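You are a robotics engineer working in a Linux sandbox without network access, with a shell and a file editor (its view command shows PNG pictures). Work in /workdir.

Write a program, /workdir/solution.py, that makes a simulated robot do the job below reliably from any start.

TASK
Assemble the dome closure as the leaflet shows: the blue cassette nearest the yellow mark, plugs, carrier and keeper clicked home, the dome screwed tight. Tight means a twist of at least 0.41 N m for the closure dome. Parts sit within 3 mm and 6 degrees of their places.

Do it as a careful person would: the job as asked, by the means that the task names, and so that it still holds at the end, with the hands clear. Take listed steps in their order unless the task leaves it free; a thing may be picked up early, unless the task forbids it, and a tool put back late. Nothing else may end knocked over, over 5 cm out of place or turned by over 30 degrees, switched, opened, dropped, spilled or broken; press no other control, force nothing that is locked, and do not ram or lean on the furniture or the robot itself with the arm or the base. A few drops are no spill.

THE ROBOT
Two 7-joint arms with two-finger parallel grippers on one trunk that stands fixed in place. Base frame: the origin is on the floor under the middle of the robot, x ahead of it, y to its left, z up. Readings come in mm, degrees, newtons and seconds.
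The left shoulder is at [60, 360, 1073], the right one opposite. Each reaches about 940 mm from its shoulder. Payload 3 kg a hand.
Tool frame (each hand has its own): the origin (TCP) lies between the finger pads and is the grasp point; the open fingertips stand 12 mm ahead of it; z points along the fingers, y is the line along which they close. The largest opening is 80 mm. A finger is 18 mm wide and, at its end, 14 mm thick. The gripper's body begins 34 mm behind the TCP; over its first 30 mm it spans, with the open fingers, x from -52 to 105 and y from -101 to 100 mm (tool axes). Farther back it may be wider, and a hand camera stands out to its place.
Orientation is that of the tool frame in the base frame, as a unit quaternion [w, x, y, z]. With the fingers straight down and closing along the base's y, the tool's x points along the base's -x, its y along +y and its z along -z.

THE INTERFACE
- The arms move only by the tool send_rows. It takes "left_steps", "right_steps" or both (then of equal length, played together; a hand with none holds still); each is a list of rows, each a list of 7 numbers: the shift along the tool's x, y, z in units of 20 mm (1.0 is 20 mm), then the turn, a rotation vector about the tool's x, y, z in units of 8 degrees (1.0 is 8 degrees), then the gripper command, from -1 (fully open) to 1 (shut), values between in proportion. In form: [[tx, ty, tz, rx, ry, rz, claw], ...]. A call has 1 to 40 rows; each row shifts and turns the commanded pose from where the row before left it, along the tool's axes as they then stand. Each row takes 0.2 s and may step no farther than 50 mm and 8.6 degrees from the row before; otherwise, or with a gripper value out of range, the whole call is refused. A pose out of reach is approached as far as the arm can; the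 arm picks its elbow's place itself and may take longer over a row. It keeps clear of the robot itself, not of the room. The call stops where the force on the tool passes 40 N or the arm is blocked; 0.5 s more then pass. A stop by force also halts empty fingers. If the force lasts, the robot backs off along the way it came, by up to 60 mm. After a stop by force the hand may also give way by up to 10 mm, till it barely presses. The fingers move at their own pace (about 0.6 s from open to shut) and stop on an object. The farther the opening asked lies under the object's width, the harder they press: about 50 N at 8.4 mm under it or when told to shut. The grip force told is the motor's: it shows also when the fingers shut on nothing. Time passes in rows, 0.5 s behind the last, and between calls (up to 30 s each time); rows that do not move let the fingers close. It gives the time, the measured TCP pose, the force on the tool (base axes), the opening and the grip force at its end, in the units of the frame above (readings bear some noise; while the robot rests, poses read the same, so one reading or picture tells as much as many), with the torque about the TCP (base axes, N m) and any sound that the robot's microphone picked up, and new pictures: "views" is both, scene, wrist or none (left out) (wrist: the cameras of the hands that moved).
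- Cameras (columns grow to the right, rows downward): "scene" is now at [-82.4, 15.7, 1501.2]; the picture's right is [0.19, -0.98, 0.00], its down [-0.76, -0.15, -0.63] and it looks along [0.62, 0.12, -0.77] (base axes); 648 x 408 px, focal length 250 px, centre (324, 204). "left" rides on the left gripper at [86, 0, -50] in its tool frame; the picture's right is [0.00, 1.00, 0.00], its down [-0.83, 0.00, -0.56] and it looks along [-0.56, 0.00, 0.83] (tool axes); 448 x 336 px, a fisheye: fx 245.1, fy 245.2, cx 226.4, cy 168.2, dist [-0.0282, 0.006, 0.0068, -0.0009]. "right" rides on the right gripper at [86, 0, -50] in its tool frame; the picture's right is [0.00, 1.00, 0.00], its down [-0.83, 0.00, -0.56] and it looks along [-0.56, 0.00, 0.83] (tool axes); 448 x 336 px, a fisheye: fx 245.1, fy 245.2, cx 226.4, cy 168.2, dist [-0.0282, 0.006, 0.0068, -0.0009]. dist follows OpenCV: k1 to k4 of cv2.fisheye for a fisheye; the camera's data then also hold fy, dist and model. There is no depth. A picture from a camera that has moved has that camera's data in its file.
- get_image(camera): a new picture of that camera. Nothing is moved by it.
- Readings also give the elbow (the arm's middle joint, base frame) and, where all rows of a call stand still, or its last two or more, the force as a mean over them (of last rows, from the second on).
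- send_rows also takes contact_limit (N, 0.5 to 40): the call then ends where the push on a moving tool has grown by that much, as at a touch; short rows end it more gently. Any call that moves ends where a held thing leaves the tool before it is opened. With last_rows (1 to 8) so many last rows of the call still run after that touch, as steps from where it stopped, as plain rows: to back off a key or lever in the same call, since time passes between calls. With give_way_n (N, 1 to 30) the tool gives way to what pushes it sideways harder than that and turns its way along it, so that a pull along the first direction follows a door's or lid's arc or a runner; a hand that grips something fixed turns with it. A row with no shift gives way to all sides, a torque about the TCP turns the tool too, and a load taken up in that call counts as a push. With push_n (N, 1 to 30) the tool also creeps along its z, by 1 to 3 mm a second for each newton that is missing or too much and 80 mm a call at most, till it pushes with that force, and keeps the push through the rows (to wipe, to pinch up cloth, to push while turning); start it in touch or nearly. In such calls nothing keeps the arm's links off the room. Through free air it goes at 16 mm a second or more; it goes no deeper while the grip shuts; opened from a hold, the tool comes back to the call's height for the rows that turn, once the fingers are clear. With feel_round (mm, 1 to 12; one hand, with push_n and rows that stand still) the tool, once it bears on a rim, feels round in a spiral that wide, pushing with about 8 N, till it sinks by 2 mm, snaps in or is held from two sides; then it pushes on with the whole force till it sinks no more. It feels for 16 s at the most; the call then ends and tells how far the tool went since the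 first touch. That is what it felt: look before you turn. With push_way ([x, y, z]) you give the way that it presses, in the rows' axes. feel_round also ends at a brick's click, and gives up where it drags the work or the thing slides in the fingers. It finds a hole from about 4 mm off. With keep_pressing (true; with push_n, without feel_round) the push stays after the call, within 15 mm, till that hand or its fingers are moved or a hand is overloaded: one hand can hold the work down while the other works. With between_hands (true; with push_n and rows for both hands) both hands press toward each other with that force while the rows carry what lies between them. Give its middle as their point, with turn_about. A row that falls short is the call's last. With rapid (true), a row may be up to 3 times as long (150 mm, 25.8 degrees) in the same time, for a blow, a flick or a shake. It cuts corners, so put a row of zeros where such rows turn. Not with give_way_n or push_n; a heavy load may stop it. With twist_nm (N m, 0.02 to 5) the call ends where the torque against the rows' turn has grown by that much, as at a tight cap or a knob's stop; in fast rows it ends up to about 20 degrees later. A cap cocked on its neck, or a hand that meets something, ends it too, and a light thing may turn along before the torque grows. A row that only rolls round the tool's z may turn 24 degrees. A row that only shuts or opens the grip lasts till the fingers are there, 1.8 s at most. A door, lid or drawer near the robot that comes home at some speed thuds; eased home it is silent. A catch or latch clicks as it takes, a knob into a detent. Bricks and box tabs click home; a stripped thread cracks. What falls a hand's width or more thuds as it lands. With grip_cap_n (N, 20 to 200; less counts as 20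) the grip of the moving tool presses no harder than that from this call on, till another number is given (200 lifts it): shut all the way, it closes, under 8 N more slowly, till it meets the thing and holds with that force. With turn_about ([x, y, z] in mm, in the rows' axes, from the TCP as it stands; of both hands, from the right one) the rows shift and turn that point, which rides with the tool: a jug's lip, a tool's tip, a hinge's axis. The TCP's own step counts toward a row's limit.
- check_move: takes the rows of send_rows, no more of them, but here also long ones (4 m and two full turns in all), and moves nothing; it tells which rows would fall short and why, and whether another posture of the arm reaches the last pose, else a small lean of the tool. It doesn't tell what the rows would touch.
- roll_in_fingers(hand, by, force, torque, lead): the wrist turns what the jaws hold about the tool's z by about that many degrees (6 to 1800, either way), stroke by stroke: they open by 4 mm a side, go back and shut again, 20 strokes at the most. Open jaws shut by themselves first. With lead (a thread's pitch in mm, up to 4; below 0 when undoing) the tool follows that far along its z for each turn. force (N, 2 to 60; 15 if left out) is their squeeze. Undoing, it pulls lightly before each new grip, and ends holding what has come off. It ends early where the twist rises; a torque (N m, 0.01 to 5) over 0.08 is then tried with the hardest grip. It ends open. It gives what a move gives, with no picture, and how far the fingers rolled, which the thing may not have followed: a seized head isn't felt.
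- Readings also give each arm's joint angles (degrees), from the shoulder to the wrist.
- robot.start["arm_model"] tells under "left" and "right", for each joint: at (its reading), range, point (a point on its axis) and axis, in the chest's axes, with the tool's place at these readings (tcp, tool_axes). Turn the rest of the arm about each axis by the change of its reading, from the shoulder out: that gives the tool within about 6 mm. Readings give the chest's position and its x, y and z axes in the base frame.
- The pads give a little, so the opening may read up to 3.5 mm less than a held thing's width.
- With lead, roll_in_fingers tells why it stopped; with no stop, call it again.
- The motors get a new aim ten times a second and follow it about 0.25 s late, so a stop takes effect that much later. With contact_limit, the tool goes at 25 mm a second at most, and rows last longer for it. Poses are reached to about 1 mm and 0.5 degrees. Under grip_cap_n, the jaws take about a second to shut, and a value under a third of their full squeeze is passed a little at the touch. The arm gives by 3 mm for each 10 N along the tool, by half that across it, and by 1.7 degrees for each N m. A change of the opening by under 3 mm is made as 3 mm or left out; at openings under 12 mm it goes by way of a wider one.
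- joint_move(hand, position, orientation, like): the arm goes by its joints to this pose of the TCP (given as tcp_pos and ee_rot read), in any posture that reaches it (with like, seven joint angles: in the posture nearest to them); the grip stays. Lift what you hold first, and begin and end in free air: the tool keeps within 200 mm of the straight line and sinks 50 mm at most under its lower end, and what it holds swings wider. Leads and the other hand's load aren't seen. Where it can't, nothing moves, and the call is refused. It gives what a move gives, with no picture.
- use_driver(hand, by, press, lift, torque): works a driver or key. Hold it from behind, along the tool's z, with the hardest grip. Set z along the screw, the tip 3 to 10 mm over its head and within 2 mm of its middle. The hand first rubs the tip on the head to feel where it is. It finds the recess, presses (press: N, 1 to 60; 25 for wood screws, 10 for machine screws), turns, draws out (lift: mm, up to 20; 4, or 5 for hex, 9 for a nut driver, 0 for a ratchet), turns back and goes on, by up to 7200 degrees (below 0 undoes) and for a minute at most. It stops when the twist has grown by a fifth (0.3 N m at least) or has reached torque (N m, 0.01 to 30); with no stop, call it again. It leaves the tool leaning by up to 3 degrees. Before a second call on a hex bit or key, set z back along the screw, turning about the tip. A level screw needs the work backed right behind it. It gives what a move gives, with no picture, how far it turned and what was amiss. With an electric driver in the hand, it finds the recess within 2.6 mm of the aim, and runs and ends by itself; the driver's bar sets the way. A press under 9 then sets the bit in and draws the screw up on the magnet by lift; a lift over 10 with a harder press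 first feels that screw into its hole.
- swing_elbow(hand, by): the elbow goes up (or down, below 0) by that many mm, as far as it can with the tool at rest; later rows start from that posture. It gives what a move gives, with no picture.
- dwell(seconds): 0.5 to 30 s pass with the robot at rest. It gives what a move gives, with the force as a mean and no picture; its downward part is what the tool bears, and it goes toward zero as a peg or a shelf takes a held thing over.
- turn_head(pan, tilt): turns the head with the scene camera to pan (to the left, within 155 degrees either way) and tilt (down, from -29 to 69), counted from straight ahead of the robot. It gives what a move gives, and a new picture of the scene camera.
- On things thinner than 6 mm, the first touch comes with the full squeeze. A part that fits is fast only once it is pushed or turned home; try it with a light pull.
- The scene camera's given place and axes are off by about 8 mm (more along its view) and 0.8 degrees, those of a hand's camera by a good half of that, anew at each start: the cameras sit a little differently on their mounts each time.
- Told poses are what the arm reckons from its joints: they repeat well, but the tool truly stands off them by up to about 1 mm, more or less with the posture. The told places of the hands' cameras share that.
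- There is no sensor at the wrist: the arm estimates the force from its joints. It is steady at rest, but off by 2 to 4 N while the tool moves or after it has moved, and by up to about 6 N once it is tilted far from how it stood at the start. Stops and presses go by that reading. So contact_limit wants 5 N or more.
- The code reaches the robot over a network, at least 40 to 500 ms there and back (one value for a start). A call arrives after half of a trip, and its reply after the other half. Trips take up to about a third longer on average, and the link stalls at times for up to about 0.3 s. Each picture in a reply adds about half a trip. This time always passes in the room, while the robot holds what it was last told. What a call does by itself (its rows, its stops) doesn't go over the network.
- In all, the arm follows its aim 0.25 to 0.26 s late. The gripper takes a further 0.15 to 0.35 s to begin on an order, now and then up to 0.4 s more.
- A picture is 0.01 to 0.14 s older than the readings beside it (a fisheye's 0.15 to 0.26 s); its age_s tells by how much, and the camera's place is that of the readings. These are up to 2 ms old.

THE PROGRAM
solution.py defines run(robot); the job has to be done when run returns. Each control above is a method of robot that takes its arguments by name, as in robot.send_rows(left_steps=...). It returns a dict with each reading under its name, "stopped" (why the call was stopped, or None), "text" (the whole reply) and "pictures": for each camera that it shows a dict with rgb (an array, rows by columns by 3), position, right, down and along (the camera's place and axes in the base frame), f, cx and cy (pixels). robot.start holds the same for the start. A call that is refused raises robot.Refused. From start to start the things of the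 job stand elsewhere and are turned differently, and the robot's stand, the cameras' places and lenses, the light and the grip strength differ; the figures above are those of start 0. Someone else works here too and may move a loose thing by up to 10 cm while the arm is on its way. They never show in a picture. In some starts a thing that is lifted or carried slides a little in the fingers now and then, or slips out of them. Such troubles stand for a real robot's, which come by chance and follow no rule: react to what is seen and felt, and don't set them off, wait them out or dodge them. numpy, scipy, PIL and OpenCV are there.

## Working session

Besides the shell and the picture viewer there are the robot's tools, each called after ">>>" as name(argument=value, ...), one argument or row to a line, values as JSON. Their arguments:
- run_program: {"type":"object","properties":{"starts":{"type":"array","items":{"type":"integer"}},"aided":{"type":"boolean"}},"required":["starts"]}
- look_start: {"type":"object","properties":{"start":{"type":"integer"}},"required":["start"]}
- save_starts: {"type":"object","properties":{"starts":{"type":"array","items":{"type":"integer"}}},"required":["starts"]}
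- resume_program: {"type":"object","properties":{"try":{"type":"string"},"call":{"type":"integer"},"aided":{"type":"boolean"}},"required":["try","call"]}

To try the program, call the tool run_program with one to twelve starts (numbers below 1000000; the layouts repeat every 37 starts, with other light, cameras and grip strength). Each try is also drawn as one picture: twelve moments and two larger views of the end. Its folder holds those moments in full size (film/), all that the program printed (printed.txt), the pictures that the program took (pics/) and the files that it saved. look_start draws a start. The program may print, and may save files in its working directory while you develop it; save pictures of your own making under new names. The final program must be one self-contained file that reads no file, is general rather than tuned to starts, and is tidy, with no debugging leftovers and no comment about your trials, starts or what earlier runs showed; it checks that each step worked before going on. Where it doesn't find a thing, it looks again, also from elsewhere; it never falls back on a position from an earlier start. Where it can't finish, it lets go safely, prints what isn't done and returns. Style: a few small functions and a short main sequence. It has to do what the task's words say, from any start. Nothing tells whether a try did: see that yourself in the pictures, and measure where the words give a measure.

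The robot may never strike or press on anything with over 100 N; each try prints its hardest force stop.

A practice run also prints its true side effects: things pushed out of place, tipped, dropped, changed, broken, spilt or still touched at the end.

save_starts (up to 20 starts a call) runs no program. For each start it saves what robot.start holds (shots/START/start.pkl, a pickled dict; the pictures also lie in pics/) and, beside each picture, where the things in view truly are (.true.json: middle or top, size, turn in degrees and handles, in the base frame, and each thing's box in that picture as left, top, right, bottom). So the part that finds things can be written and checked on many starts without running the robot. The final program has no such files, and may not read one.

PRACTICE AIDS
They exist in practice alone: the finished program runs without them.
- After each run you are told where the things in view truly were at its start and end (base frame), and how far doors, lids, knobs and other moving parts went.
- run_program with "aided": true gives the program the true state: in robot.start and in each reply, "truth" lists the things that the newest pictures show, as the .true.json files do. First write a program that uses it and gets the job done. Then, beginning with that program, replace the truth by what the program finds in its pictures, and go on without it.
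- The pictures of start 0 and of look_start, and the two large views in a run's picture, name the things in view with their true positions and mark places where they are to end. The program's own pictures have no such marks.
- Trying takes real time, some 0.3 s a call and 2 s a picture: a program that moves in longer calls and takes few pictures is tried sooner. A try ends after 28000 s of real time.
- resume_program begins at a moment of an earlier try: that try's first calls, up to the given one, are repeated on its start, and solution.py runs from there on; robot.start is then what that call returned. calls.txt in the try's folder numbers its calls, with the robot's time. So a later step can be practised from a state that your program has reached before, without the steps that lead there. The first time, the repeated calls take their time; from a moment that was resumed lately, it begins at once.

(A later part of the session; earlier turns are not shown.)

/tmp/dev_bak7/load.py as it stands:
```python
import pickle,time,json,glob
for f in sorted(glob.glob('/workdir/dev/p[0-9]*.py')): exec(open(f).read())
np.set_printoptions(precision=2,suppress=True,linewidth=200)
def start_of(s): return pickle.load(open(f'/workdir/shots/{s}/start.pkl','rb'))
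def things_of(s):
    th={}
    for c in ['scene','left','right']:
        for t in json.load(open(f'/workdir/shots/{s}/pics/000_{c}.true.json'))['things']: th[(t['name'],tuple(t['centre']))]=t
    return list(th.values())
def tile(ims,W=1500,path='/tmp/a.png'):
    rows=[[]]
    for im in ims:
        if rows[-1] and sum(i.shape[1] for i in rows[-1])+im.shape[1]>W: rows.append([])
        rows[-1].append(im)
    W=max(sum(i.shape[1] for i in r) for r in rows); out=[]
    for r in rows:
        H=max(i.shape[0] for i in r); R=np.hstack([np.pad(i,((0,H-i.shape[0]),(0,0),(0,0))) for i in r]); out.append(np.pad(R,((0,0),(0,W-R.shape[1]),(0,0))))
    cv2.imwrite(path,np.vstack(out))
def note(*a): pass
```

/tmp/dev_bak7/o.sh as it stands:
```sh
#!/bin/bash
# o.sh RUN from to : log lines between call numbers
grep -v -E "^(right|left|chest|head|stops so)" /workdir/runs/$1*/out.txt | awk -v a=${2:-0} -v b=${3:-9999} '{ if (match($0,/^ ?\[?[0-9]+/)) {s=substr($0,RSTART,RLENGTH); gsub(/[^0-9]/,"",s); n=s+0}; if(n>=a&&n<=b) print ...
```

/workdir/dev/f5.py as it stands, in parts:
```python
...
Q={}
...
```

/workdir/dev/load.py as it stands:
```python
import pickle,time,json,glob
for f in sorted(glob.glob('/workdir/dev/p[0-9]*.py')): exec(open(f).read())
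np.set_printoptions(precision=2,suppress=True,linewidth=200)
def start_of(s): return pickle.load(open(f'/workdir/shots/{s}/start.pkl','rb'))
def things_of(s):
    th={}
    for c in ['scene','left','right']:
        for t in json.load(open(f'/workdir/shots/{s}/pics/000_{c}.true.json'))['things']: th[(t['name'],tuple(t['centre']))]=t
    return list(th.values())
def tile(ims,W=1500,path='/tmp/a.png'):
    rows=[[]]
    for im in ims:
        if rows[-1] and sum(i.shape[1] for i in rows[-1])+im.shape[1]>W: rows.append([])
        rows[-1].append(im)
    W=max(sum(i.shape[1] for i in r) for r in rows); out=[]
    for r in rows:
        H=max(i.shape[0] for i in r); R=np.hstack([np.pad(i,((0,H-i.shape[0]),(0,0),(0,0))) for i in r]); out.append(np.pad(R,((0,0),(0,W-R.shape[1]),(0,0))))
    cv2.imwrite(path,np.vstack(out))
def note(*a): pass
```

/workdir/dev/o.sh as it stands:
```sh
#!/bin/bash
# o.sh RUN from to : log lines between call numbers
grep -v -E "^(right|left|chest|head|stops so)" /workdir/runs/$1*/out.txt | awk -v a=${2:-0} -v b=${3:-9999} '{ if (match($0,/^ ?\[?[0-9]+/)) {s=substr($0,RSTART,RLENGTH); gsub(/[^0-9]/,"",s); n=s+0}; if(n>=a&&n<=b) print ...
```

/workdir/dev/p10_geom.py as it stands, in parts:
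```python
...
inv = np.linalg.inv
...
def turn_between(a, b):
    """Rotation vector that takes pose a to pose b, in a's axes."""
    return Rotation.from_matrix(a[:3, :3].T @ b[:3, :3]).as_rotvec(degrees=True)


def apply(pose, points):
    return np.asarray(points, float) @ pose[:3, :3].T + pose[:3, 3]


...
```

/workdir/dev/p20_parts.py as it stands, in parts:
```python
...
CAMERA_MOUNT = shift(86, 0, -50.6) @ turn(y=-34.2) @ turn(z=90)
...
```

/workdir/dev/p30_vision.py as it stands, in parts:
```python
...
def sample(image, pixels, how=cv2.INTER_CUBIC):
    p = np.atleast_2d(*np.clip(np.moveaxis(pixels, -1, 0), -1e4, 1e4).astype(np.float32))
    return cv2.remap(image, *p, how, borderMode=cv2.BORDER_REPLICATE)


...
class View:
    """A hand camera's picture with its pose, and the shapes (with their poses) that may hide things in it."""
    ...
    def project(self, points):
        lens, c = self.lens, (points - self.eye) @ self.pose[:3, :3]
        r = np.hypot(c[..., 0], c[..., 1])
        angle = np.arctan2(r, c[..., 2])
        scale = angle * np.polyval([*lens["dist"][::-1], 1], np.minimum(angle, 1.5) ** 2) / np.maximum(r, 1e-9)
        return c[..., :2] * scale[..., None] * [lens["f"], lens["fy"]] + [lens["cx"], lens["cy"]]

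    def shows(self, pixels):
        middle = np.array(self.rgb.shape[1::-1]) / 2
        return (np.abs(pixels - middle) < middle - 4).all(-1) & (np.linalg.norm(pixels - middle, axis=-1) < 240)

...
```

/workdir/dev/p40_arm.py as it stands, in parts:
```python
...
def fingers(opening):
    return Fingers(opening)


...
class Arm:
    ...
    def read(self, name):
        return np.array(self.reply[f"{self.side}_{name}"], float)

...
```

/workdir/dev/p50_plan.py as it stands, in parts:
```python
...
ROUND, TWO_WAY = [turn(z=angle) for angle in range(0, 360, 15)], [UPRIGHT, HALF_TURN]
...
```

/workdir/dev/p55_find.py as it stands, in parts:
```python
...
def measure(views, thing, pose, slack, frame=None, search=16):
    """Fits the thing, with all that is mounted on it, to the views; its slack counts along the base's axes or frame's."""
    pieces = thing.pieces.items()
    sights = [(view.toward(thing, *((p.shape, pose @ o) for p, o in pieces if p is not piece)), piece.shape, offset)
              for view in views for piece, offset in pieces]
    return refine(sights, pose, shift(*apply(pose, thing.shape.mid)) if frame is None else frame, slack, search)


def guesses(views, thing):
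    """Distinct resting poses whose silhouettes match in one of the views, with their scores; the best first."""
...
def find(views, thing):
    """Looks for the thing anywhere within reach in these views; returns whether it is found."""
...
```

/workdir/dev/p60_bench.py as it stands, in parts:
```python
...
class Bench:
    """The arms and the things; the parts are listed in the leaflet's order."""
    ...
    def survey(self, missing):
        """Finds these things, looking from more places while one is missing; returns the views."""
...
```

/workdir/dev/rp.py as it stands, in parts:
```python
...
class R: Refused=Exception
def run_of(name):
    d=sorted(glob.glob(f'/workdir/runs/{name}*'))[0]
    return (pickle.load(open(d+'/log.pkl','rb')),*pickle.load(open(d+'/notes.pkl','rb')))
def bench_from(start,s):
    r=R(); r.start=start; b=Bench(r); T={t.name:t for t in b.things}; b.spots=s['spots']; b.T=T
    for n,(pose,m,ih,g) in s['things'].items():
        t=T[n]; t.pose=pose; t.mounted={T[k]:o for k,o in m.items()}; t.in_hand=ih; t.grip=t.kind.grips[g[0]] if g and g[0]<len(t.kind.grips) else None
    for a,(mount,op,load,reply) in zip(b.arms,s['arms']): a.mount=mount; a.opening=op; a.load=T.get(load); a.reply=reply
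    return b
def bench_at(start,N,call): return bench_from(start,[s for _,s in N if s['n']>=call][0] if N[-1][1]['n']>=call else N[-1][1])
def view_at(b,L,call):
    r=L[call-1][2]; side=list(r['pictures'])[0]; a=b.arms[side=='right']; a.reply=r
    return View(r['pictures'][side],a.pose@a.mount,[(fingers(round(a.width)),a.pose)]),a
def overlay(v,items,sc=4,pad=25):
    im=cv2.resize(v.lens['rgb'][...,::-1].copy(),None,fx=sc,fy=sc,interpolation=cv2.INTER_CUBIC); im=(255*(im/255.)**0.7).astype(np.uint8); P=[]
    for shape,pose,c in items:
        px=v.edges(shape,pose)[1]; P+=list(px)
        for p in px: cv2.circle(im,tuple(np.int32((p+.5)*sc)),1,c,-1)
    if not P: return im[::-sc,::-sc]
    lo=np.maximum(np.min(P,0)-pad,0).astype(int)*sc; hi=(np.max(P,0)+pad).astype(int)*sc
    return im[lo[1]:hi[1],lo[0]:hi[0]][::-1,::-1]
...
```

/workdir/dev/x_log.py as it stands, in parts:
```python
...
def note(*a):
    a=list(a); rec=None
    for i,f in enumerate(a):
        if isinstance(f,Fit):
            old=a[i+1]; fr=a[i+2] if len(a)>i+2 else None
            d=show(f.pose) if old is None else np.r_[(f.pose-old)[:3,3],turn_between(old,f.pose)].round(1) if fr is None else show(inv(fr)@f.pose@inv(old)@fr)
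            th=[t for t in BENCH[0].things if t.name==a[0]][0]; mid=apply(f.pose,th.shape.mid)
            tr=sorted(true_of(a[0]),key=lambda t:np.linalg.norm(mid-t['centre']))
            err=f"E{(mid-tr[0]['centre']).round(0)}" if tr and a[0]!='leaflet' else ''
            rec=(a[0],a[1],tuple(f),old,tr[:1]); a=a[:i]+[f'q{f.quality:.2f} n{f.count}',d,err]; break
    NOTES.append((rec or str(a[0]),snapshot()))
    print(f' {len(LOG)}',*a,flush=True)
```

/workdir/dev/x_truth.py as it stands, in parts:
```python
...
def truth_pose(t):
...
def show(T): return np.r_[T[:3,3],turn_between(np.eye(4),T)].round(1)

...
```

>>> run_program(
  starts=[67,68,69,71,72,73,56,43,47,54],
  aided=true,
)

```text
start 67: the program ran to its end; ended at 327 s after 169 calls; force stops 0; side effects: none; picture: runs/037_start67/film.png
truly, at the start (base frame, mm): closure base middle [566.0, 105.0, 766.0], turned 134.0 degrees; blue splice cassette middle [449.0, 251.0, 788.0], turned -66.0 degrees; orange splice cassette middle [488.0, 268.0, 788.0], turned -66.0 degrees; green splice cassette middle [411.0, 234.0, 788.0], turned -66.0 degrees; sealing ring middle [610.0, -129.0, 744.0], turned -109.0 degrees; port plug middle [694.0, 164.0, 748.0], turned -30.0 degrees; port plug middle [327.0, 135.0, 748.0], turned 130.0 degrees; cassette carrier middle [616.0, 205.0, 755.0], turned 48.0 degrees; cassette keeper middle [406.0, 87.0, 747.0], turned -176.0 degrees; closure dome middle [765.0, 36.0, 787.0], turned -19.0 degrees; slotted stand middle [449.0, 251.0, 753.0], turned -66.0 degrees; leaflet middle [853.0, 292.0, 873.0], turned -45.0 degrees
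truly, at the end (base frame, mm): closure base middle [566.0, 105.0, 766.0], turned 134.0 degrees; blue splice cassette middle [449.0, 251.0, 788.0], turned -66.0 degrees; orange splice cassette middle [488.0, 268.0, 788.0], turned -66.0 degrees; green splice cassette middle [411.0, 234.0, 788.0], turned -66.0 degrees; sealing ring middle [610.0, -129.0, 744.0], turned -109.0 degrees; port plug middle [694.0, 164.0, 748.0], turned -30.0 degrees; port plug middle [327.0, 135.0, 748.0], turned 130.0 degrees; cassette carrier middle [616.0, 205.0, 755.0], turned 48.0 degrees; cassette keeper middle [406.0, 87.0, 747.0], turned -176.0 degrees; closure dome middle [765.0, 36.0, 787.0], turned -19.0 degrees
Stopped: not found: first plug, second plug. Not done: the ring isn't set in, the first plug isn't set in, the

start 68: the program ran to its end; ended at 1432 s after 756 calls; force stops 0; side effects: none; picture: runs/037_start68/film.png
truly, at the start (base frame, mm): closure base middle [615.0, 119.0, 766.0], turned 66.0 degrees; blue splice cassette middle [459.0, 219.0, 788.0], turned -61.0 degrees; orange splice cassette middle [496.0, 239.0, 788.0], turned -61.0 degrees; green splice cassette middle [422.0, 198.0, 788.0], turned -61.0 degrees; sealing ring middle [615.0, -122.0, 744.0], turned 164.0 degrees; port plug middle [512.0, 348.0, 748.0], turned -3.0 degrees; port plug middle [550.0, 305.0, 748.0], turned 148.0 degrees; cassette carrier middle [377.0, 77.0, 755.0], turned -154.0 degrees; cassette keeper middle [481.0, -8.0, 747.0], turned 160.0 degrees; closure dome middle [820.0, -75.0, 787.0], turned -68.0 degrees; slotted stand middle [459.0, 219.0, 753.0], turned -61.0 degrees; leaflet middle [743.0, 335.0, 873.0], turned -44.0 degrees
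truly, at the end (base frame, mm): closure base middle [617.0, 117.0, 766.0], turned 67.0 degrees; sealing ring middle [617.0, 117.0, 768.0], turned -173.0 degrees; closure dome middle [617.0, 117.0, 844.0], turned -81.0 degrees
dome: stopped (right hand): the held thing left the tool; the commanded pose is now the measured one; trying a
dome: the right arm falls short; trying again
The closure is assembled and its dome is tight.

start 69: the program ran to its end; ended at 1015 s after 551 calls; force stops 0; side effects: none; picture: runs/037_start69/film.png
truly, at the start (base frame, mm): closure base middle [469.0, 45.0, 766.0], turned 14.0 degrees; blue splice cassette middle [563.0, 210.0, 788.0], turned -100.0 degrees; orange splice cassette middle [604.0, 202.0, 788.0], turned -100.0 degrees; green splice cassette middle [521.0, 217.0, 788.0], turned -100.0 degrees; sealing ring middle [459.0, -115.0, 744.0], turned -149.0 degrees; port plug middle [318.0, 23.0, 748.0], turned 6.0 degrees; port plug middle [354.0, -247.0, 748.0], turned 63.0 degrees; cassette carrier middle [348.0, 251.0, 755.0], turned -88.0 degrees; cassette keeper middle [321.0, -110.0, 747.0], turned 113.0 degrees; closure dome middle [643.0, -272.0, 787.0], turned -123.0 degrees; slotted stand middle [563.0, 210.0, 753.0], turned -100.0 degrees; leaflet middle [779.0, 93.0, 873.0], turned -99.0 degrees; connector rack middle [590.0, -690.0, 748.0], turned -90.0 degrees
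truly, at the end (base frame, mm): closure base middle [470.0, 44.0, 766.0], turned 14.0 degrees; sealing ring middle [471.0, 43.0, 768.0], turned 135.0 degrees; closure dome middle [470.0, 44.0, 844.0], turned -42.0 degrees
The closure is assembled and its dome is tight.

start 71: the program ran to its end; ended at 1108 s after 558 calls; force stops 0; side effects: none; picture: runs/037_start71/film.png
truly, at the start (base frame, mm): closure base middle [735.0, 89.0, 766.0], turned -44.0 degrees; blue splice cassette middle [461.0, 185.0, 788.0], turned -10.0 degrees; orange splice cassette middle [468.0, 226.0, 788.0], turned -10.0 degrees; green splice cassette middle [454.0, 144.0, 788.0], turned -10.0 degrees; sealing ring middle [679.0, -185.0, 744.0], turned -115.0 degrees; port plug middle [448.0, -11.0, 748.0], turned -66.0 degrees; port plug middle [714.0, -74.0, 748.0], turned -31.0 degrees; cassette carrier middle [602.0, -26.0, 755.0], turned 153.0 degrees; cassette keeper middle [417.0, 45.0, 747.0], turned -120.0 degrees; closure dome middle [852.0, -104.0, 787.0], turned -82.0 degrees; slotted stand middle [461.0, 185.0, 753.0], turned -10.0 degrees; leaflet middle [912.0, 247.0, 873.0], turned -53.0 degrees
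truly, at the end (base frame, mm): closure base middle [732.0, 89.0, 766.0], turned -41.0 degrees; sealing ring middle [731.0, 90.0, 768.0], turned -30.0 degrees; closure dome middle [732.0, 89.0, 844.0], turned 100.0 degrees
The closure is assembled and its dome is tight.

start 72: the program ran to its end; ended at 1277 s after 741 calls; force stops 0; side effects: none; picture: runs/037_start72/film.png
truly, at the start (base frame, mm): closure base middle [523.0, 64.0, 766.0], turned 47.0 degrees; blue splice cassette middle [618.0, 247.0, 788.0], turned -40.0 degrees; orange splice cassette middle [645.0, 279.0, 788.0], turned -40.0 degrees; green splice cassette middle [590.0, 214.0, 788.0], turned -40.0 degrees; sealing ring middle [809.0, -147.0, 744.0], turned 41.0 degrees; port plug middle [737.0, 151.0, 748.0], turned 47.0 degrees; port plug middle [672.0, 131.0, 748.0], turned -160.0 degrees; cassette carrier middle [634.0, 2.0, 755.0], turned -138.0 degrees; cassette keeper middle [347.0, 163.0, 747.0], turned 20.0 degrees; closure dome middle [839.0, 39.0, 787.0], turned -50.0 degrees; slotted stand middle [618.0, 247.0, 753.0], turned -40.0 degrees
truly, at the end (base frame, mm): closure base middle [525.0, 61.0, 766.0], turned 48.0 degrees; sealing ring middle [525.0, 60.0, 768.0], turned -4.0 degrees; closure dome middle [525.0, 61.0, 844.0], turned 98.0 degrees
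first plug: stopped (left hand): the held thing left the tool; the commanded pose is now the measured one; try
carrier: the carrier isn't where it was; trying again
dome: the dome doesn't come to a stop; trying again
dome: stopped (left hand): the arm was blocked (arm near the other arm); the commanded pose is now the measure
The closure is assembled and its dome is tight.

start 73: the program ran to its end; ended at 965 s after 542 calls; force stops 0; side effects: none; picture: runs/037_start73/film.png
truly, at the start (base frame, mm): closure base middle [707.0, 33.0, 766.0], turned 158.0 degrees; blue splice cassette middle [599.0, 190.0, 788.0], turned -16.0 degrees; orange splice cassette middle [611.0, 230.0, 788.0], turned -16.0 degrees; green splice cassette middle [588.0, 149.0, 788.0], turned -16.0 degrees; sealing ring middle [640.0, -151.0, 744.0], turned 116.0 degrees; port plug middle [485.0, -7.0, 748.0], turned 71.0 degrees; port plug middle [582.0, -33.0, 748.0], turned -162.0 degrees; cassette carrier middle [529.0, -89.0, 755.0], turned -1.0 degrees; cassette keeper middle [787.0, -152.0, 747.0], turned 35.0 degrees; closure dome middle [908.0, -93.0, 787.0], turned 58.0 degrees; slotted stand middle [599.0, 190.0, 753.0], turned -16.0 degrees; leaflet middle [876.0, 242.0, 873.0], turned -53.0 degrees
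truly, at the end (base frame, mm): closure base middle [709.0, 34.0, 766.0], turned 159.0 degrees; sealing ring middle [709.0, 34.0, 768.0], turned -103.0 degrees; closure dome middle [709.0, 34.0, 844.0], turned -61.0 degrees
The closure is assembled and its dome is tight.

start 56: the program ran to its end; ended at 1194 s after 666 calls; force stops 0; side effects: none; picture: runs/037_start56/film.png
truly, at the start (base frame, mm): closure base middle [543.0, -271.0, 766.0], turned -74.0 degrees; blue splice cassette middle [586.0, -86.0, 788.0], turned -91.0 degrees; orange splice cassette middle [628.0, -87.0, 788.0], turned -91.0 degrees; green splice cassette middle [544.0, -85.0, 788.0], turned -91.0 degrees; sealing ring middle [417.0, -488.0, 744.0], turned 91.0 degrees; port plug middle [286.0, -288.0, 748.0], turned 51.0 degrees; port plug middle [598.0, -413.0, 748.0], turned 95.0 degrees; cassette carrier middle [360.0, -150.0, 755.0], turned -86.0 degrees; cassette keeper middle [304.0, -366.0, 747.0], turned -101.0 degrees; closure dome middle [582.0, -531.0, 787.0], turned 75.0 degrees; slotted stand middle [586.0, -86.0, 753.0], turned -91.0 degrees
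truly, at the end (base frame, mm): closure base middle [544.0, -271.0, 766.0], turned -74.0 degrees; sealing ring middle [543.0, -271.0, 768.0], turned -99.0 degrees; closure dome middle [544.0, -271.0, 844.0], turned -86.0 degrees
dome: the right arm falls short; trying again
The closure is assembled and its dome is tight.

start 43: the program ran to its end; ended at 1111 s after 650 calls; force stops 1, the hardest at 41 N; side effects: none; picture: runs/037_start43/film.png
truly, at the start (base frame, mm): closure base middle [688.0, 65.0, 766.0], turned -48.0 degrees; blue splice cassette middle [512.0, 178.0, 788.0], turned -82.0 degrees; orange splice cassette middle [554.0, 184.0, 788.0], turned -82.0 degrees; green splice cassette middle [470.0, 173.0, 788.0], turned -82.0 degrees; sealing ring middle [671.0, -173.0, 744.0], turned -5.0 degrees; port plug middle [410.0, 132.0, 748.0], turned 98.0 degrees; port plug middle [902.0, -143.0, 748.0], turned 61.0 degrees; cassette carrier middle [580.0, -102.0, 755.0], turned 140.0 degrees; cassette keeper middle [538.0, 30.0, 747.0], turned 18.0 degrees; closure dome middle [866.0, -26.0, 787.0], turned -134.0 degrees; slotted stand middle [512.0, 178.0, 753.0], turned -82.0 degrees
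truly, at the end (base frame, mm): closure base middle [531.0, -19.0, 766.0], turned -90.0 degrees; sealing ring middle [530.0, -20.0, 768.0], turned -15.0 degrees; closure dome middle [531.0, -19.0, 844.0], turned 52.0 degrees
second plug: the second plug isn't seen in the fingers as it was taken; trying again
The closure is assembled and its dome is tight.

start 47: the program ran to its end; ended at 1427 s after 684 calls; force stops 0; side effects: none; picture: runs/037_start47/film.png
truly, at the start (base frame, mm): closure base middle [589.0, 157.0, 766.0], turned 29.0 degrees; blue splice cassette middle [529.0, 331.0, 788.0], turned -59.0 degrees; orange splice cassette middle [565.0, 353.0, 788.0], turned -59.0 degrees; green splice cassette middle [493.0, 309.0, 788.0], turned -59.0 degrees; sealing ring middle [782.0, -104.0, 744.0], turned 156.0 degrees; port plug middle [640.0, 316.0, 748.0], turned -45.0 degrees; port plug middle [743.0, 199.0, 748.0], turned -119.0 degrees; cassette carrier middle [735.0, 314.0, 755.0], turned 162.0 degrees; cassette keeper middle [665.0, 2.0, 747.0], turned 67.0 degrees; closure dome middle [856.0, 103.0, 787.0], turned -94.0 degrees; slotted stand middle [529.0, 331.0, 753.0], turned -59.0 degrees; leaflet middle [846.0, 446.0, 873.0], turned -53.0 degrees
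truly, at the end (base frame, mm): closure base middle [593.0, 147.0, 766.0], turned 29.0 degrees; sealing ring middle [593.0, 147.0, 768.0], turned 95.0 degrees; closure dome middle [593.0, 147.0, 844.0], turned 110.0 degrees
keeper: the keeper isn't where it was; trying again
The closure is assembled and its dome is tight.

start 54: the program ran to its end; ended at 1014 s after 522 calls; force stops 0; side effects: none; picture: runs/037_start54/film.png
truly, at the start (base frame, mm): closure base middle [648.0, 24.0, 766.0], turned -100.0 degrees; blue splice cassette middle [594.0, 208.0, 788.0], turned -58.0 degrees; orange splice cassette middle [630.0, 231.0, 788.0], turned -58.0 degrees; green splice cassette middle [558.0, 186.0, 788.0], turned -58.0 degrees; sealing ring middle [627.0, -267.0, 744.0], turned 139.0 degrees; port plug middle [786.0, -48.0, 748.0], turned 24.0 degrees; port plug middle [768.0, -105.0, 748.0], turned 116.0 degrees; cassette carrier middle [587.0, -132.0, 755.0], turned 68.0 degrees; cassette keeper middle [523.0, 43.0, 747.0], turned 37.0 degrees; closure dome middle [806.0, -210.0, 787.0], turned 176.0 degrees; slotted stand middle [594.0, 208.0, 753.0], turned -58.0 degrees
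truly, at the end (base frame, mm): closure base middle [648.0, 23.0, 766.0], turned -100.0 degrees; sealing ring middle [648.0, 23.0, 768.0], turned 160.0 degrees; closure dome middle [648.0, 23.0, 844.0], turned -65.0 degrees
The closure is assembled and its dome is tight.
```

```bash
cd /workdir/dev; ./o.sh 037_start67 0 200 170 | head -40; cat pv.py; grep -n "views" /workdir/runs/037_start67/calls.txt | head -30 | cut -c1-120
```

```text
 61 leaflet found q0.68 n4198 [782.9 223. 740.1 -28. 11.6 -44.2] 
 61 base found q0.51 n1398 [565.3 104.7 740. 0. 0. -45.9] E[-1. -0. -0.]
 61 dome found q0.72 n877 [741.9 -31.6 787. -55. 77.3 55. ] E[0. 0. -0.]
 61 stand found q0.60 n1173 [448.1 251.1 740. 0. -0. -66.2] 
 61 carrier found q0.59 n1042 [590.5 227.8 755. 84.3 37.3 37.3] E[-0. 0. 0.]
 61 ring found q0.64 n1301 [609.9 -129.4 740. -0. 0. -180. ] E[-0. -0. -0.]
 61 keeper found q0.70 n372 [406.2 87.7 740. 0. -0. 3.3] E[0. 1. -0.]
Stopped: not found: first plug, second plug. Not done: the ring isn't set in, the first plug isn't set in, the second plug isn't set in, the carrier isn't set in, the gre
# pv.py RUN calls... : pictures with the believed things drawn in
exec(open('/workdir/dev/rp.py').read())
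L,start,N=run_of(sys.argv[1]); ims=[]
for c in map(int,sys.argv[2:]):
    b=bench_at(start,N,c); v,a=view_at(b,L,c); im=cv2.resize(v.lens['rgb'][...,::-1].copy(),None,fx=1.5,fy=1.5,interpolation=cv2.INTER_CUBIC); im=(255*(im/255.)**0.75).astype(np.uint8)
    for t in b.things:
        if t.pose is not None and t is not b.leaflet:
            for p in v.toward(t).edges(t.shape,t.pose)[1][::2]: cv2.circle(im,tuple(np.int32((p+.5)*1.5)),0,(0,255,0),-1)
    im=im[::-1,::-1].copy(); cv2.putText(im,str(c),(5,20),0,.7,(0,0,255),2); ims.append(im)
tile(ims,1400)
```

View /workdir/runs/037_start67/film.png

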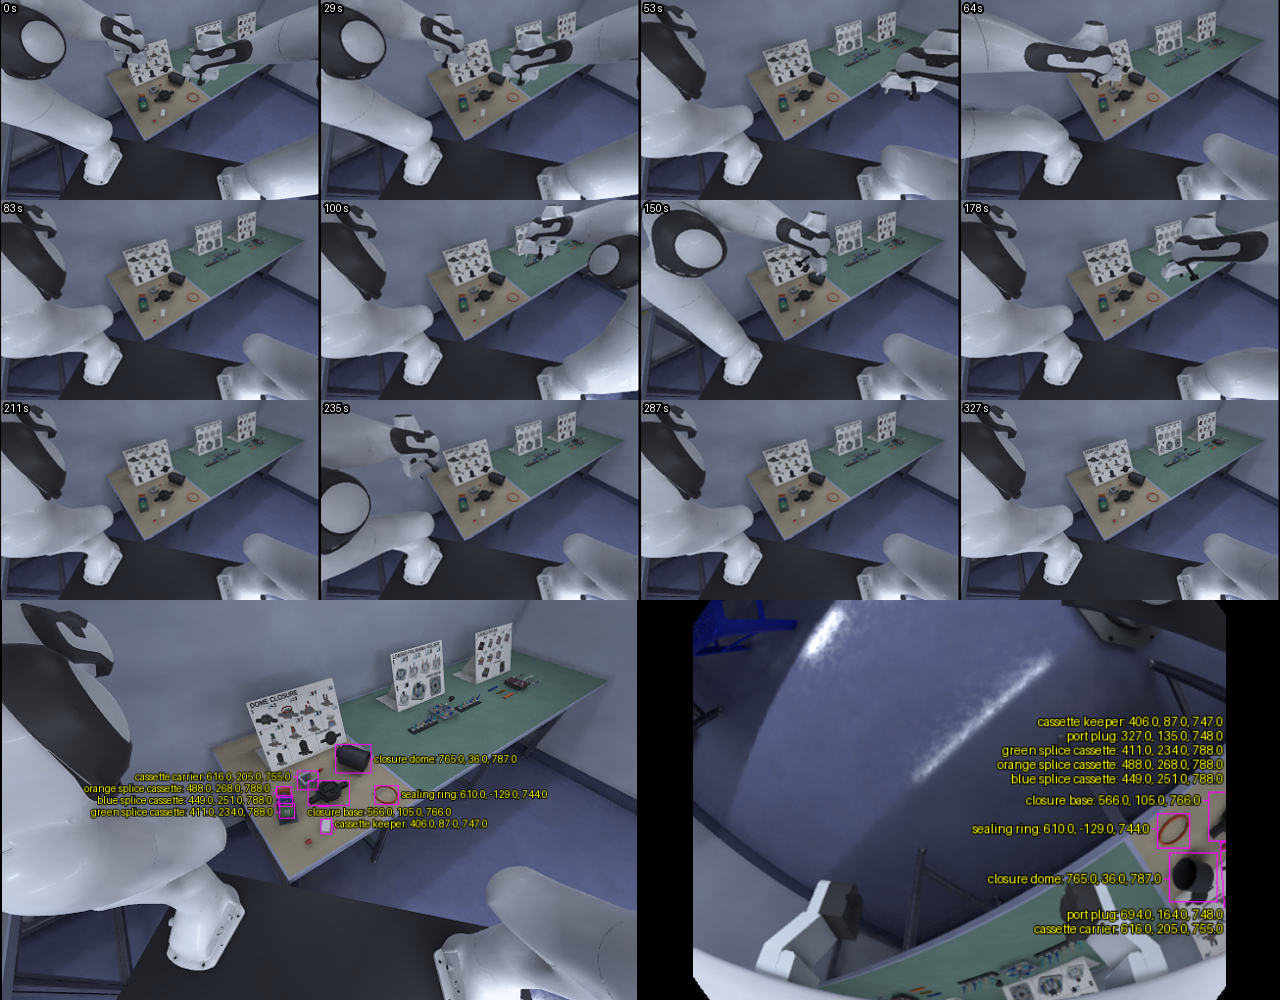

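```bash
cd /workdir/dev; export OMP_NUM_THREADS=1 OPENBLAS_NUM_THREADS=1; cat > w1.py <<'EOF'
exec(open('/workdir/dev/rp.py').read())
def note(*a): pass
np.set_printoptions(precision=2,suppress=True,linewidth=200)
L,start,N=run_of(sys.argv[1])
calls=[i+1 for i,(n,k,r) in enumerate(L) if r.get('pictures')]
print(calls)
b=bench_at(start,N,61); ims=[]
truth=[t for t in start['truth'] if 'plug' in t['name']]
for c in calls[6:]:
    v,a=view_at(b,L,c)
    out=[]
    for P in ([694,164,752],[327,135,752]):
        px=v.project(np.array([P],float))
        if v.shows(px).all():
            out.append((px[0].round(),sample(v.rgb,px[None])[0,0].round(),sample(v.tints,px[None])[0,0]))
    print(c,a.side,*out)
    ims.append(cv2.resize(v.lens['rgb'][::-1,::-1,::-1].copy(),None,fx=1,fy=1))
tile(ims[:9],1400)
EOF
python w1.py 037_start67
```

```text
[2, 4, 6, 8, 10, 12, 30, 36, 49, 55, 70, 76, 90, 96, 110, 116, 130, 136, 149, 163]
30 left (array([211., 229.]), array([134.,  61.,  60.], dtype=float32), array([-0.1 ,  0.72,  0.08], dtype=float32)) (array([184.,  55.]), array([133.,  63.,  67.], dtype=float32), array([-0.09,  0.67,  0.14], dtype=float32))
36 left (array([202.,  78.]), array([122.,  58.,  61.], dtype=float32), array([-0.07,  0.67,  0.14], dtype=float32))
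49 right (array([369., 221.]), array([124.,  60.,  57.], dtype=float32), array([-0.1 ,  0.61,  0.06], dtype=float32)) (array([410.,  76.]), array([124.,  54.,  53.], dtype=float32), array([-0.11,  0.72,  0.1 ], dtype=float32))
55 right (array([418.,  97.]), array([124.,  52.,  52.], dtype=float32), array([-0.12,  0.74,  0.1 ], dtype=float32))
70 left (array([342., 117.]), array([141.,  61.,  62.], dtype=float32), array([-0.05,  0.9 ,  0.17], dtype=float32))
76 left (array([68., 68.]), array([118.,  51.,  52.], dtype=float32), array([-0.08,  0.75,  0.1 ], dtype=float32))
90 right (array([243., 214.]), array([131.,  61.,  58.], dtype=float32), array([-0.09,  0.66,  0.07], dtype=float32)) (array([382.,  93.]), array([120.,  47.,  47.], dtype=float32), array([-0.13,  0.8 ,  0.1 ], dtype=float32))
96 right
110 left (array([259.,  41.]), array([123.,  58.,  61.], dtype=float32), array([-0.1 ,  0.66,  0.13], dtype=float32))
116 left
130 right (array([374., 117.]), array([120.,  51.,  51.], dtype=float32), array([-0.11,  0.73,  0.1 ], dtype=float32))
136 right
149 left (array([423.,  36.]), array([140.,  58.,  58.], dtype=float32), array([-0.1 ,  0.8 ,  0.09], dtype=float32)) (array([221.,  59.]), array([132.,  61.,  63.], dtype=float32), array([-0.1 ,  0.7 ,  0.13], dtype=float32))
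163 right (array([ 52., 180.]), array([128.,  59.,  57.], dtype=float32), array([-0.08,  0.66,  0.08], dtype=float32)) (array([207., 197.]), array([121.,  52.,  53.], dtype=float32), array([-0.1 ,  0.72,  0.14], dtype=float32))
```

View /tmp/a.png

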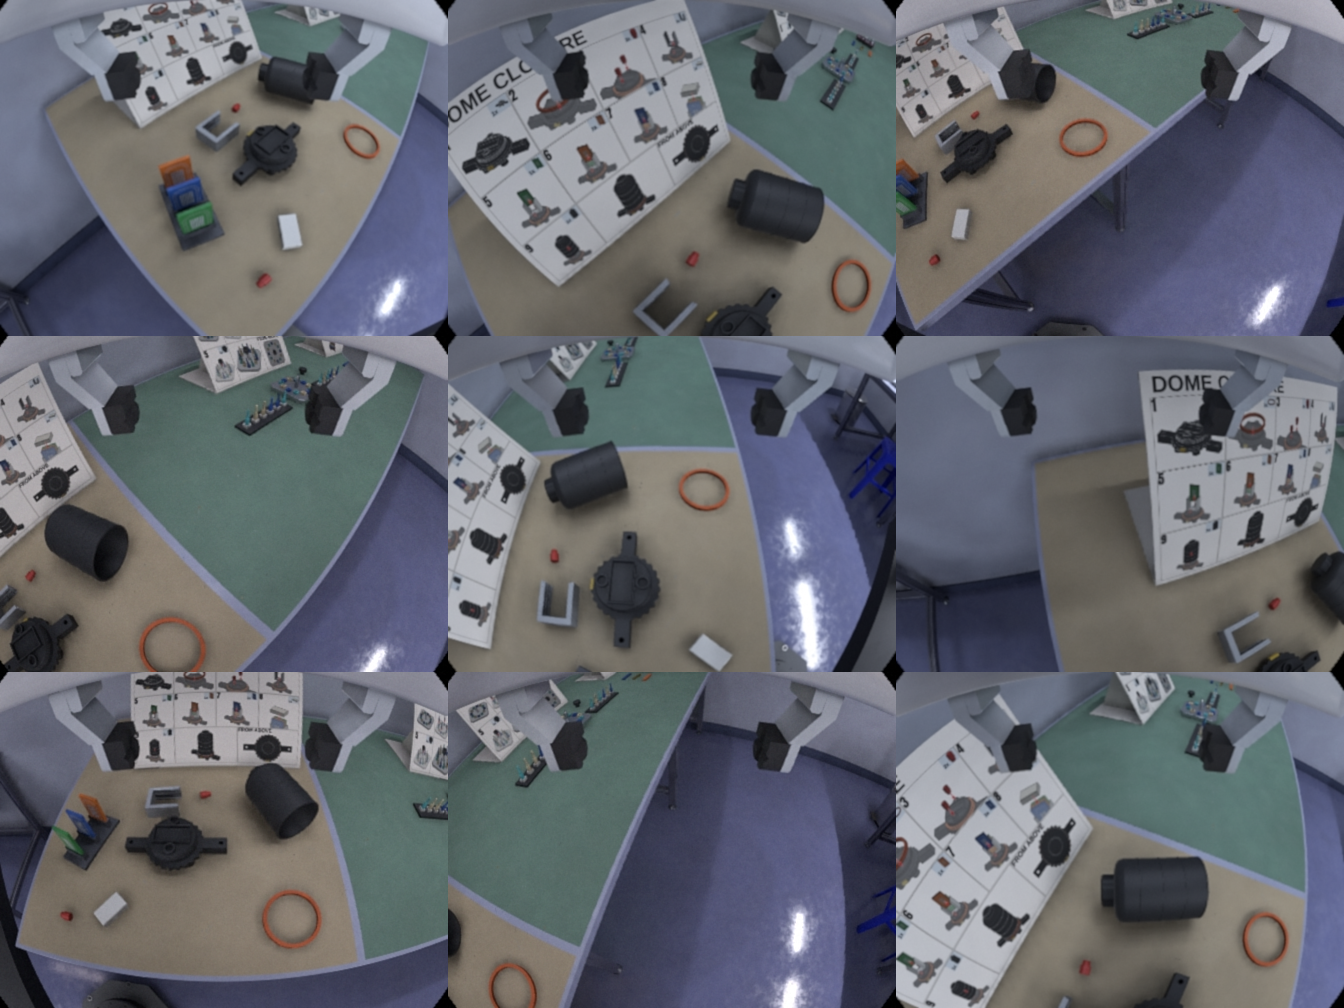

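```bash
cd /workdir/dev; export OMP_NUM_THREADS=1 OPENBLAS_NUM_THREADS=1; cat > w2.py <<'EOF'
exec(open('/workdir/dev/rp.py').read())
def note(*a): pass
np.set_printoptions(precision=2,suppress=True,linewidth=200)
L,start,N=run_of(sys.argv[1])
calls=[i+1 for i,(n,k,r) in enumerate(L) if r.get('pictures')]
b=bench_at(start,N,61); 
for a in b.arms: print(show(inv(CAMERA_MOUNT)@a.mount))
th=b.plugs[0]
for n in (10,14):
    views=[view_at(b,L,c)[0] for c in calls[6:n]]
    for score,pose in islice(guesses(views,th),6):
        doubt=1.5+th.shape.cell
        fit=measure(views,th,pose,[doubt,doubt,.5,.3,.3,5])
        each=[measure([v],th,pose,[doubt,doubt,.5,.3,.3,5]) for v in views]
        print(n,round(score,2),apply(pose,th.shape.mid),'q',round(fit.quality,2),fit.count,[(round(f.quality,2),f.count,apply(f.pose,th.shape.mid)[:2].round(1).tolist()) for f in each if f.count])
EOF
python w2.py 037_start67
```

```text
[ 0.3 -0.7 -8.5 -0.2 -0.  -0.1]
[ 0.5 -0.8 -5.4 -0.4 -0.  -0.1]
10 1.12 [691.32 164.59 750.75] q 0.32 525 [(0.42, 138, [691.2, 164.9]), (0.61, 109, [689.4, 165.9]), (0.26, 141, [690.6, 165.7]), (0.27, 137, [691.0, 164.2])]
10 1.12 [691.32 164.59 750.75] q 0.33 524 [(0.42, 138, [691.2, 164.9]), (0.61, 108, [689.5, 165.9]), (0.28, 141, [690.6, 165.7]), (0.27, 137, [691.1, 164.2])]
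10 1.12 [691.32 164.59 750.75] q 0.32 525 [(0.42, 139, [691.3, 164.9]), (0.6, 111, [693.1, 163.8]), (0.3, 141, [690.6, 165.7]), (0.26, 137, [691.0, 164.1])]
10 1.11 [327.33 133.82 750.35] q 0.26 311 [(0.45, 162, [328.5, 132.3]), (0.28, 149, [327.1, 134.3])]
10 1.11 [327.33 133.82 750.35] q 0.26 311 [(0.46, 162, [328.5, 132.3]), (0.27, 149, [327.0, 134.2])]
10 1.11 [692.61 164.55 750.35] q 0.37 610 [(0.49, 149, [693.2, 164.6]), (0.56, 159, [694.7, 163.1]), (0.27, 150, [692.1, 165.5]), (0.34, 149, [691.0, 165.1])]
14 1.12 [691.32 164.59 750.75] q 0.33 921 [(0.42, 138, [691.2, 164.9]), (0.61, 109, [689.4, 165.9]), (0.26, 141, [690.6, 165.7]), (0.27, 137, [691.0, 164.2]), (0.46, 127, [692.2, 164.2]), (0.51, 131, [691.9, 165.8]), (0.26, 136, [691.0, 165.6])]
14 1.12 [691.32 164.59 750.75] q 0.33 919 [(0.42, 138, [691.2, 164.9]), (0.61, 108, [689.5, 165.9]), (0.28, 141, [690.6, 165.7]), (0.27, 137, [691.1, 164.2]), (0.47, 128, [692.6, 163.9]), (0.51, 131, [691.8, 165.8]), (0.26, 135, [691.1, 165.6])]
14 1.12 [691.32 164.59 750.75] q 0.33 918 [(0.42, 139, [691.3, 164.9]), (0.6, 111, [693.1, 163.8]), (0.3, 141, [690.6, 165.7]), (0.26, 137, [691.0, 164.1]), (0.47, 127, [692.4, 164.1]), (0.52, 130, [691.9, 165.9]), (0.25, 136, [691.0, 165.6])]
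14 1.11 [327.33 133.82 750.35] q 0.37 460 [(0.45, 162, [328.5, 132.3]), (0.28, 149, [327.1, 134.3]), (0.58, 149, [327.1, 133.6])]
14 1.11 [327.33 133.82 750.35] q 0.37 460 [(0.46, 162, [328.5, 132.3]), (0.27, 149, [327.0, 134.2]), (0.59, 149, [327.1, 133.6])]
14 1.11 [692.61 164.55 750.35] q 0.33 1058 [(0.49, 149, [693.2, 164.6]), (0.56, 159, [694.7, 163.1]), (0.27, 150, [692.1, 165.5]), (0.34, 149, [691.0, 165.1]), (0.33, 149, [692.0, 164.2]), (0.56, 149, [693.3, 164.3]), (0.37, 149, [692.1, 166.1])]
```

```bash
cd /workdir/dev; export OMP_NUM_THREADS=1 OPENBLAS_NUM_THREADS=1; cat > w3.py <<'EOF'
exec(open('/workdir/dev/rp.py').read())
def note(*a): pass
np.set_printoptions(precision=2,suppress=True,linewidth=200)
L,start,N=run_of(sys.argv[1])
calls=[i+1 for i,(n,k,r) in enumerate(L) if r.get('pictures')]
b=bench_at(start,N,61); th=b.plugs[0]
views=[view_at(b,L,c)[0] for c in calls[6:14]]
G=list(islice(guesses(views[:4],th),6)); ims=[]
for score,pose in (G[5],G[3]):
  for v in views:
    f=measure([v],th,pose,[3,3,.5,.3,.3,5])
    if f.count:
        im=overlay(v,[(th.shape,f.pose,(0,255,0))],sc=10,pad=8).copy(); cv2.putText(im,f'{f.quality:.2f}',(5,20),0,.7,(0,0,255),2); ims.append(im)
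tile(ims,1400)
EOF
python w3.py 037_start67
```

```text
(no output)
```

View /tmp/a.png

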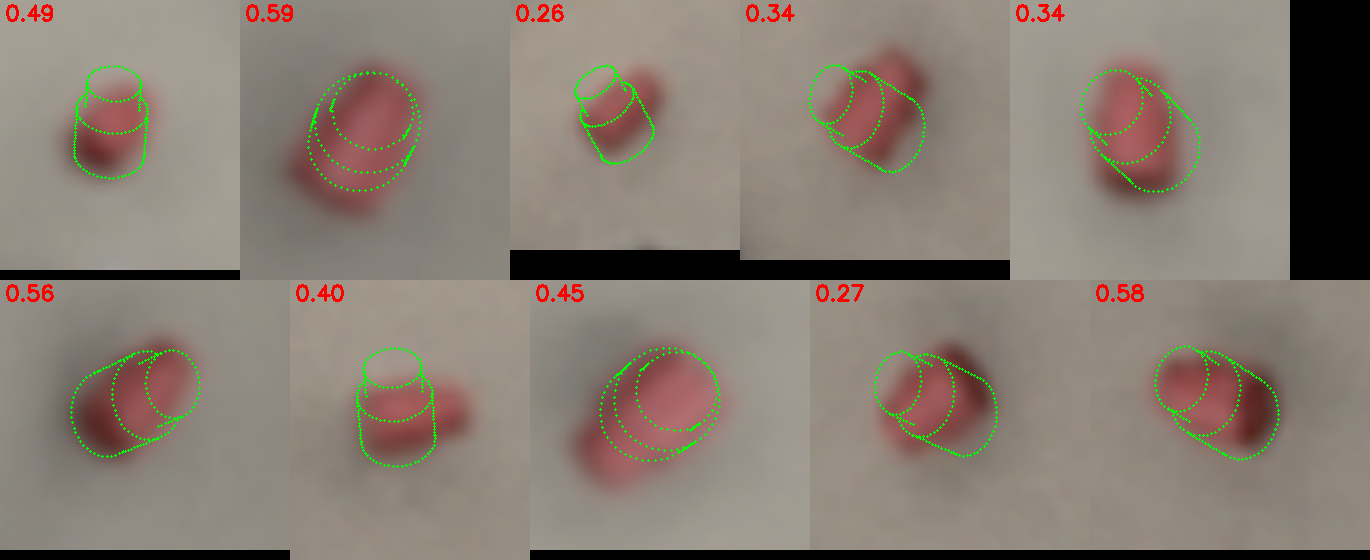

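```bash
cd /workdir/dev; cat sv.py; cat sv2.py; ls -d /workdir/runs/*/ | awk -F/ '{print substr($4,1,3)}' | uniq -c | tr '\n' ';'; ls /workdir/runs/*/notes.pkl | wc -l; df -h /workdir | tail -1
```

```text
exec(open('/workdir/dev/load.py').read()); exec(open('/workdir/dev/x_truth.py').read())
import sys
def survey_of(s): return pickle.load(open(sorted(glob.glob(f'/workdir/runs/*_start{s}/survey.pkl'))[-1],'rb'))
def truth_of(d):
    u={}
    for t in d['truth']: u[(t['name'],tuple(np.round(t['centre'],-1)))]=t
    return things_from(list(u.values()))
if __name__=='__main__':
    ims=[]
    for s in eval(sys.argv[1]):
        d=survey_of(s); ims+= [d['scene']['rgb'][...,::-1]]+[v[0]['rgb'][::-1,::-1,::-1] for v in d['views']]
    tile(ims,1560)
exec(open('/workdir/dev/sv.py').read().split("if __name__")[0])
ims=[]
for s in eval(sys.argv[1]):
    d=survey_of(s); ims+= [cv2.resize(d['views'][k][0]['rgb'][::-1,::-1,::-1],None,fx=.7,fy=.7,interpolation=cv2.INTER_AREA) for k in (0,3)]
tile(ims,1900)
      1 002;      1 004;      1 005;      1 006;      2 007;      1 008;      1 009;      1 010;      1 011;      2 012;      1 013;      1 014;      1 015;      1 016;      1 017;      1 018;      1 019;     12 020;     12 021;     12 022;      1 023;      1 024;      1 025;      1 026;      1 027;      4 028;      4 029;      8 030;     10 031;      1 032;      1 033;     10 034;     12 035;     10 036;     10 037;48
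/dev/vda        252G  5.6G   76G   7% /
```

```bash
cd /workdir/dev; export OMP_NUM_THREADS=1 OPENBLAS_NUM_THREADS=1; cat load.py; cat > mksv.py <<'EOF'
# collect first surveys of all logged runs
exec(open('/workdir/dev/rp.py').read())
out={}
for f in sorted(glob.glob('/workdir/runs/*/notes.pkl')):
    name=f.split('/')[-2]
    try:
        L,start,N=run_of(name); n0=N[0][1]['n']
        first=[s for r,s in N if not isinstance(r,str) and r[1]=='found'][0]
        b=bench_from(start,first)
        calls=[i+1 for i,(n,k,r) in enumerate(L[:first['n']]) if r.get('pictures')][-4:]
        V=[]; truth=list(start.get('truth') or [])
        for c in calls:
            v,a=view_at(b,L,c); V.append((v.lens,v.pose,a.width,a.pose)); truth+=L[c-1][2].get('truth') or []
        if truth and abs(V[0][3][2,3]-1060)<5: out[name]=dict(start={k:v for k,v in start.items() if k!='pictures'},views=V,truth=truth)
    except Exception as e: print(name,repr(e))
pickle.dump(out,open('/workdir/dev/surveys.pkl','wb')); print(len(out),list(out))
EOF
python mksv.py; python - <<'EOF'
import pickle,glob
d=pickle.load(open(sorted(glob.glob('/workdir/runs/022*/survey.pkl'))[-1],'rb')); print(d.keys(),[type(x) for x in d['views'][0]],len(d['views']))
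EOF
grep -l survey_of *.py
```

```text
import pickle,time,json,glob
for f in sorted(glob.glob('/workdir/dev/p[0-9]*.py')): exec(open(f).read())
np.set_printoptions(precision=2,suppress=True,linewidth=200)
def start_of(s): return pickle.load(open(f'/workdir/shots/{s}/start.pkl','rb'))
def things_of(s):
    th={}
    for c in ['scene','left','right']:
        for t in json.load(open(f'/workdir/shots/{s}/pics/000_{c}.true.json'))['things']: th[(t['name'],tuple(t['centre']))]=t
    return list(th.values())
def tile(ims,W=1500,path='/tmp/a.png'):
    rows=[[]]
    for im in ims:
        if rows[-1] and sum(i.shape[1] for i in rows[-1])+im.shape[1]>W: rows.append([])
        rows[-1].append(im)
    W=max(sum(i.shape[1] for i in r) for r in rows); out=[]
    for r in rows:
        H=max(i.shape[0] for i in r); R=np.hstack([np.pad(i,((0,H-i.shape[0]),(0,0),(0,0))) for i in r]); out.append(np.pad(R,((0,0),(0,W-R.shape[1]),(0,0))))
    cv2.imwrite(path,np.vstack(out))
def note(*a): pass
48 ['030_start37', '030_start38', '030_start41', '030_start42', '030_start43', '030_start44', '030_start45', '030_start46', '031_start38', '031_start41', '031_start43', '031_start47', '031_start48', '031_start49', '031_start50', '031_start51', '031_start52', '031_start54', '034_start39', '034_start40', '034_start43', '034_start52', '034_start53', '034_start55', '034_start56', '034_start57', '034_start58', '034_start59', '036_start55', '036_start56', '036_start60', '036_start61', '036_start62', '036_start63', '036_start64', '036_start65', '036_start66', '036_start70', '037_start43', '037_start47', '037_start54', '037_start56', '037_start67', '037_start68', '037_start69', '037_start71', '037_start72', '037_start73']
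dict_keys(['views', 'truth', 'start']) [<class 'dict'>, <class 'numpy.ndarray'>, <class 'numpy.ndarray'>] 4
c1.py
f1.py
f2.py
f3.py
f4.py
f5.py
f6.py
sv.py
sv2.py
t8.py
u4.py
u5.py
u6.py
```

```bash
cd /workdir/dev; export OMP_NUM_THREADS=1 OPENBLAS_NUM_THREADS=1; cat f6.py; cat > w4.py <<'EOF'
# first-round survey over all logged surveys: misses and errors
exec(open('/workdir/dev/rp.py').read())
S=pickle.load(open('/workdir/dev/surveys.pkl','rb')); keys=list(S)
sel=eval(sys.argv[1]); Q={}
def note(n,what,fit,last): Q[n]=fit.quality
for k in [keys[i] if isinstance(i,int) else i for i in sel]:
    d=S[k]; r=R(); r.start=d['start']; b=Bench(r); t0=time.time()
    u={(t['name'],tuple(np.round(t['centre'],-1))):t for t in d['truth']}; TR=[truth_pose(t) for t in u.values()]
    views=[View(l,p,[(fingers(round(w)),tp)]) for l,p,w,tp in d['views']]; out=[]
    for th in b.things:
        if th in b.cassettes: continue
        if not find(views,th): out.append(th.name+':MISS'); continue
        c=[p for n,p in TR if n and n in th.name]
        if not c: continue
        p=min(c,key=lambda p:np.linalg.norm(apply(p,th.shape.mid)-th.middle)); e=np.linalg.norm(apply(p,th.shape.mid)-th.middle)
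        if th.kind.likes is ROUND: a=np.degrees(np.arccos(np.clip(p[:3,2]@th.pose[:3,2],-1,1)))
        else: a=min(np.linalg.norm(turn_between(p@l,th.pose)) for l in th.kind.likes)
        if e>(12 if th is b.leaflet else 3) or a>12 or Q[th.name]<0.48: out.append(f'{th.name}:{e:.0f}mm,{a:.0f}deg,q{Q[th.name]:.2f}')
    print(k,f'{time.time()-t0:.0f}s',*out,flush=True)
EOF
(python w4.py "range(0,48,2)" > /tmp/a0.txt 2>&1 &); timeout 570 python w4.py "range(1,48,2)" > /tmp/a1.txt 2>&1; sleep 10; sort /tmp/a0.txt /tmp/a1.txt
```

```text
exec(open('/workdir/dev/f5.py').read().split("for s in eval")[0])
_m=measure
def measure(views,t,pose,*a,**k):
    f=_m(views,t,pose,*a,**k); print('   guess',round(err(TT,pose)),round(aerr(TT,pose)),'->',round(err(TT,f.pose)),round(aerr(TT,f.pose)),round(f.quality,2),f.count,[(o.name,round(t.shape.gap(f.pose,o.shape,o.pose,0))) for o in t.others if t.shape.gap(f.pose,o.shape,o.pose,0)<0]); return f
for s,n in eval(sys.argv[1]):
    d=survey_of(s); T=truth_of(d); things=[]; print(s,n)
    views=[View(lens,cam,[(fingers(80),tool)]) for lens,cam,tool in d['views']]
    for m in list(COL)[:list(COL).index(n)+1]:
        t=Thing(things,m,[k for k,v in KINDS.items() if v is T[m].kind][0],COL[m])
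        if m!=n: t.pose=T[m].pose
    TT=T[n]; find(views,t)
030_start37 38s
030_start38 35s
030_start41 33s first plug:3mm,90deg,q0.70
030_start42 30s
030_start43 39s
030_start44 30s
030_start45 36s
030_start46 34s
031_start38 37s
031_start41 34s first plug:3mm,90deg,q0.67
031_start43 40s second plug:1mm,157deg,q0.62
031_start47 37s base:2mm,1deg,q0.48
031_start48 41s
031_start49 38s
031_start50 32s
031_start51 36s base:2mm,1deg,q0.42 carrier:2mm,5deg,q0.41 first plug:2mm,13deg,q0.58 second plug:3mm,90deg,q0.56
031_start52 38s base:3mm,1deg,q0.45 dome:5mm,2deg,q0.47
031_start54 40s
034_start39 37s
034_start40 30s
034_start43 31s carrier:3mm,1deg,q0.52 second plug:1mm,157deg,q0.63
034_start52 35s dome:MISS
034_start53 26s leaflet:MISS
034_start55 30s keeper:4mm,8deg,q0.46
034_start56 26s dome:MISS
034_start57 34s
034_start58 36s carrier:MISS
034_start59 26s
036_start55 34s
036_start56 28s dome:4mm,5deg,q0.50
036_start60 35s
036_start61 35s first plug:4mm,90deg,q0.58
036_start63 36s
```

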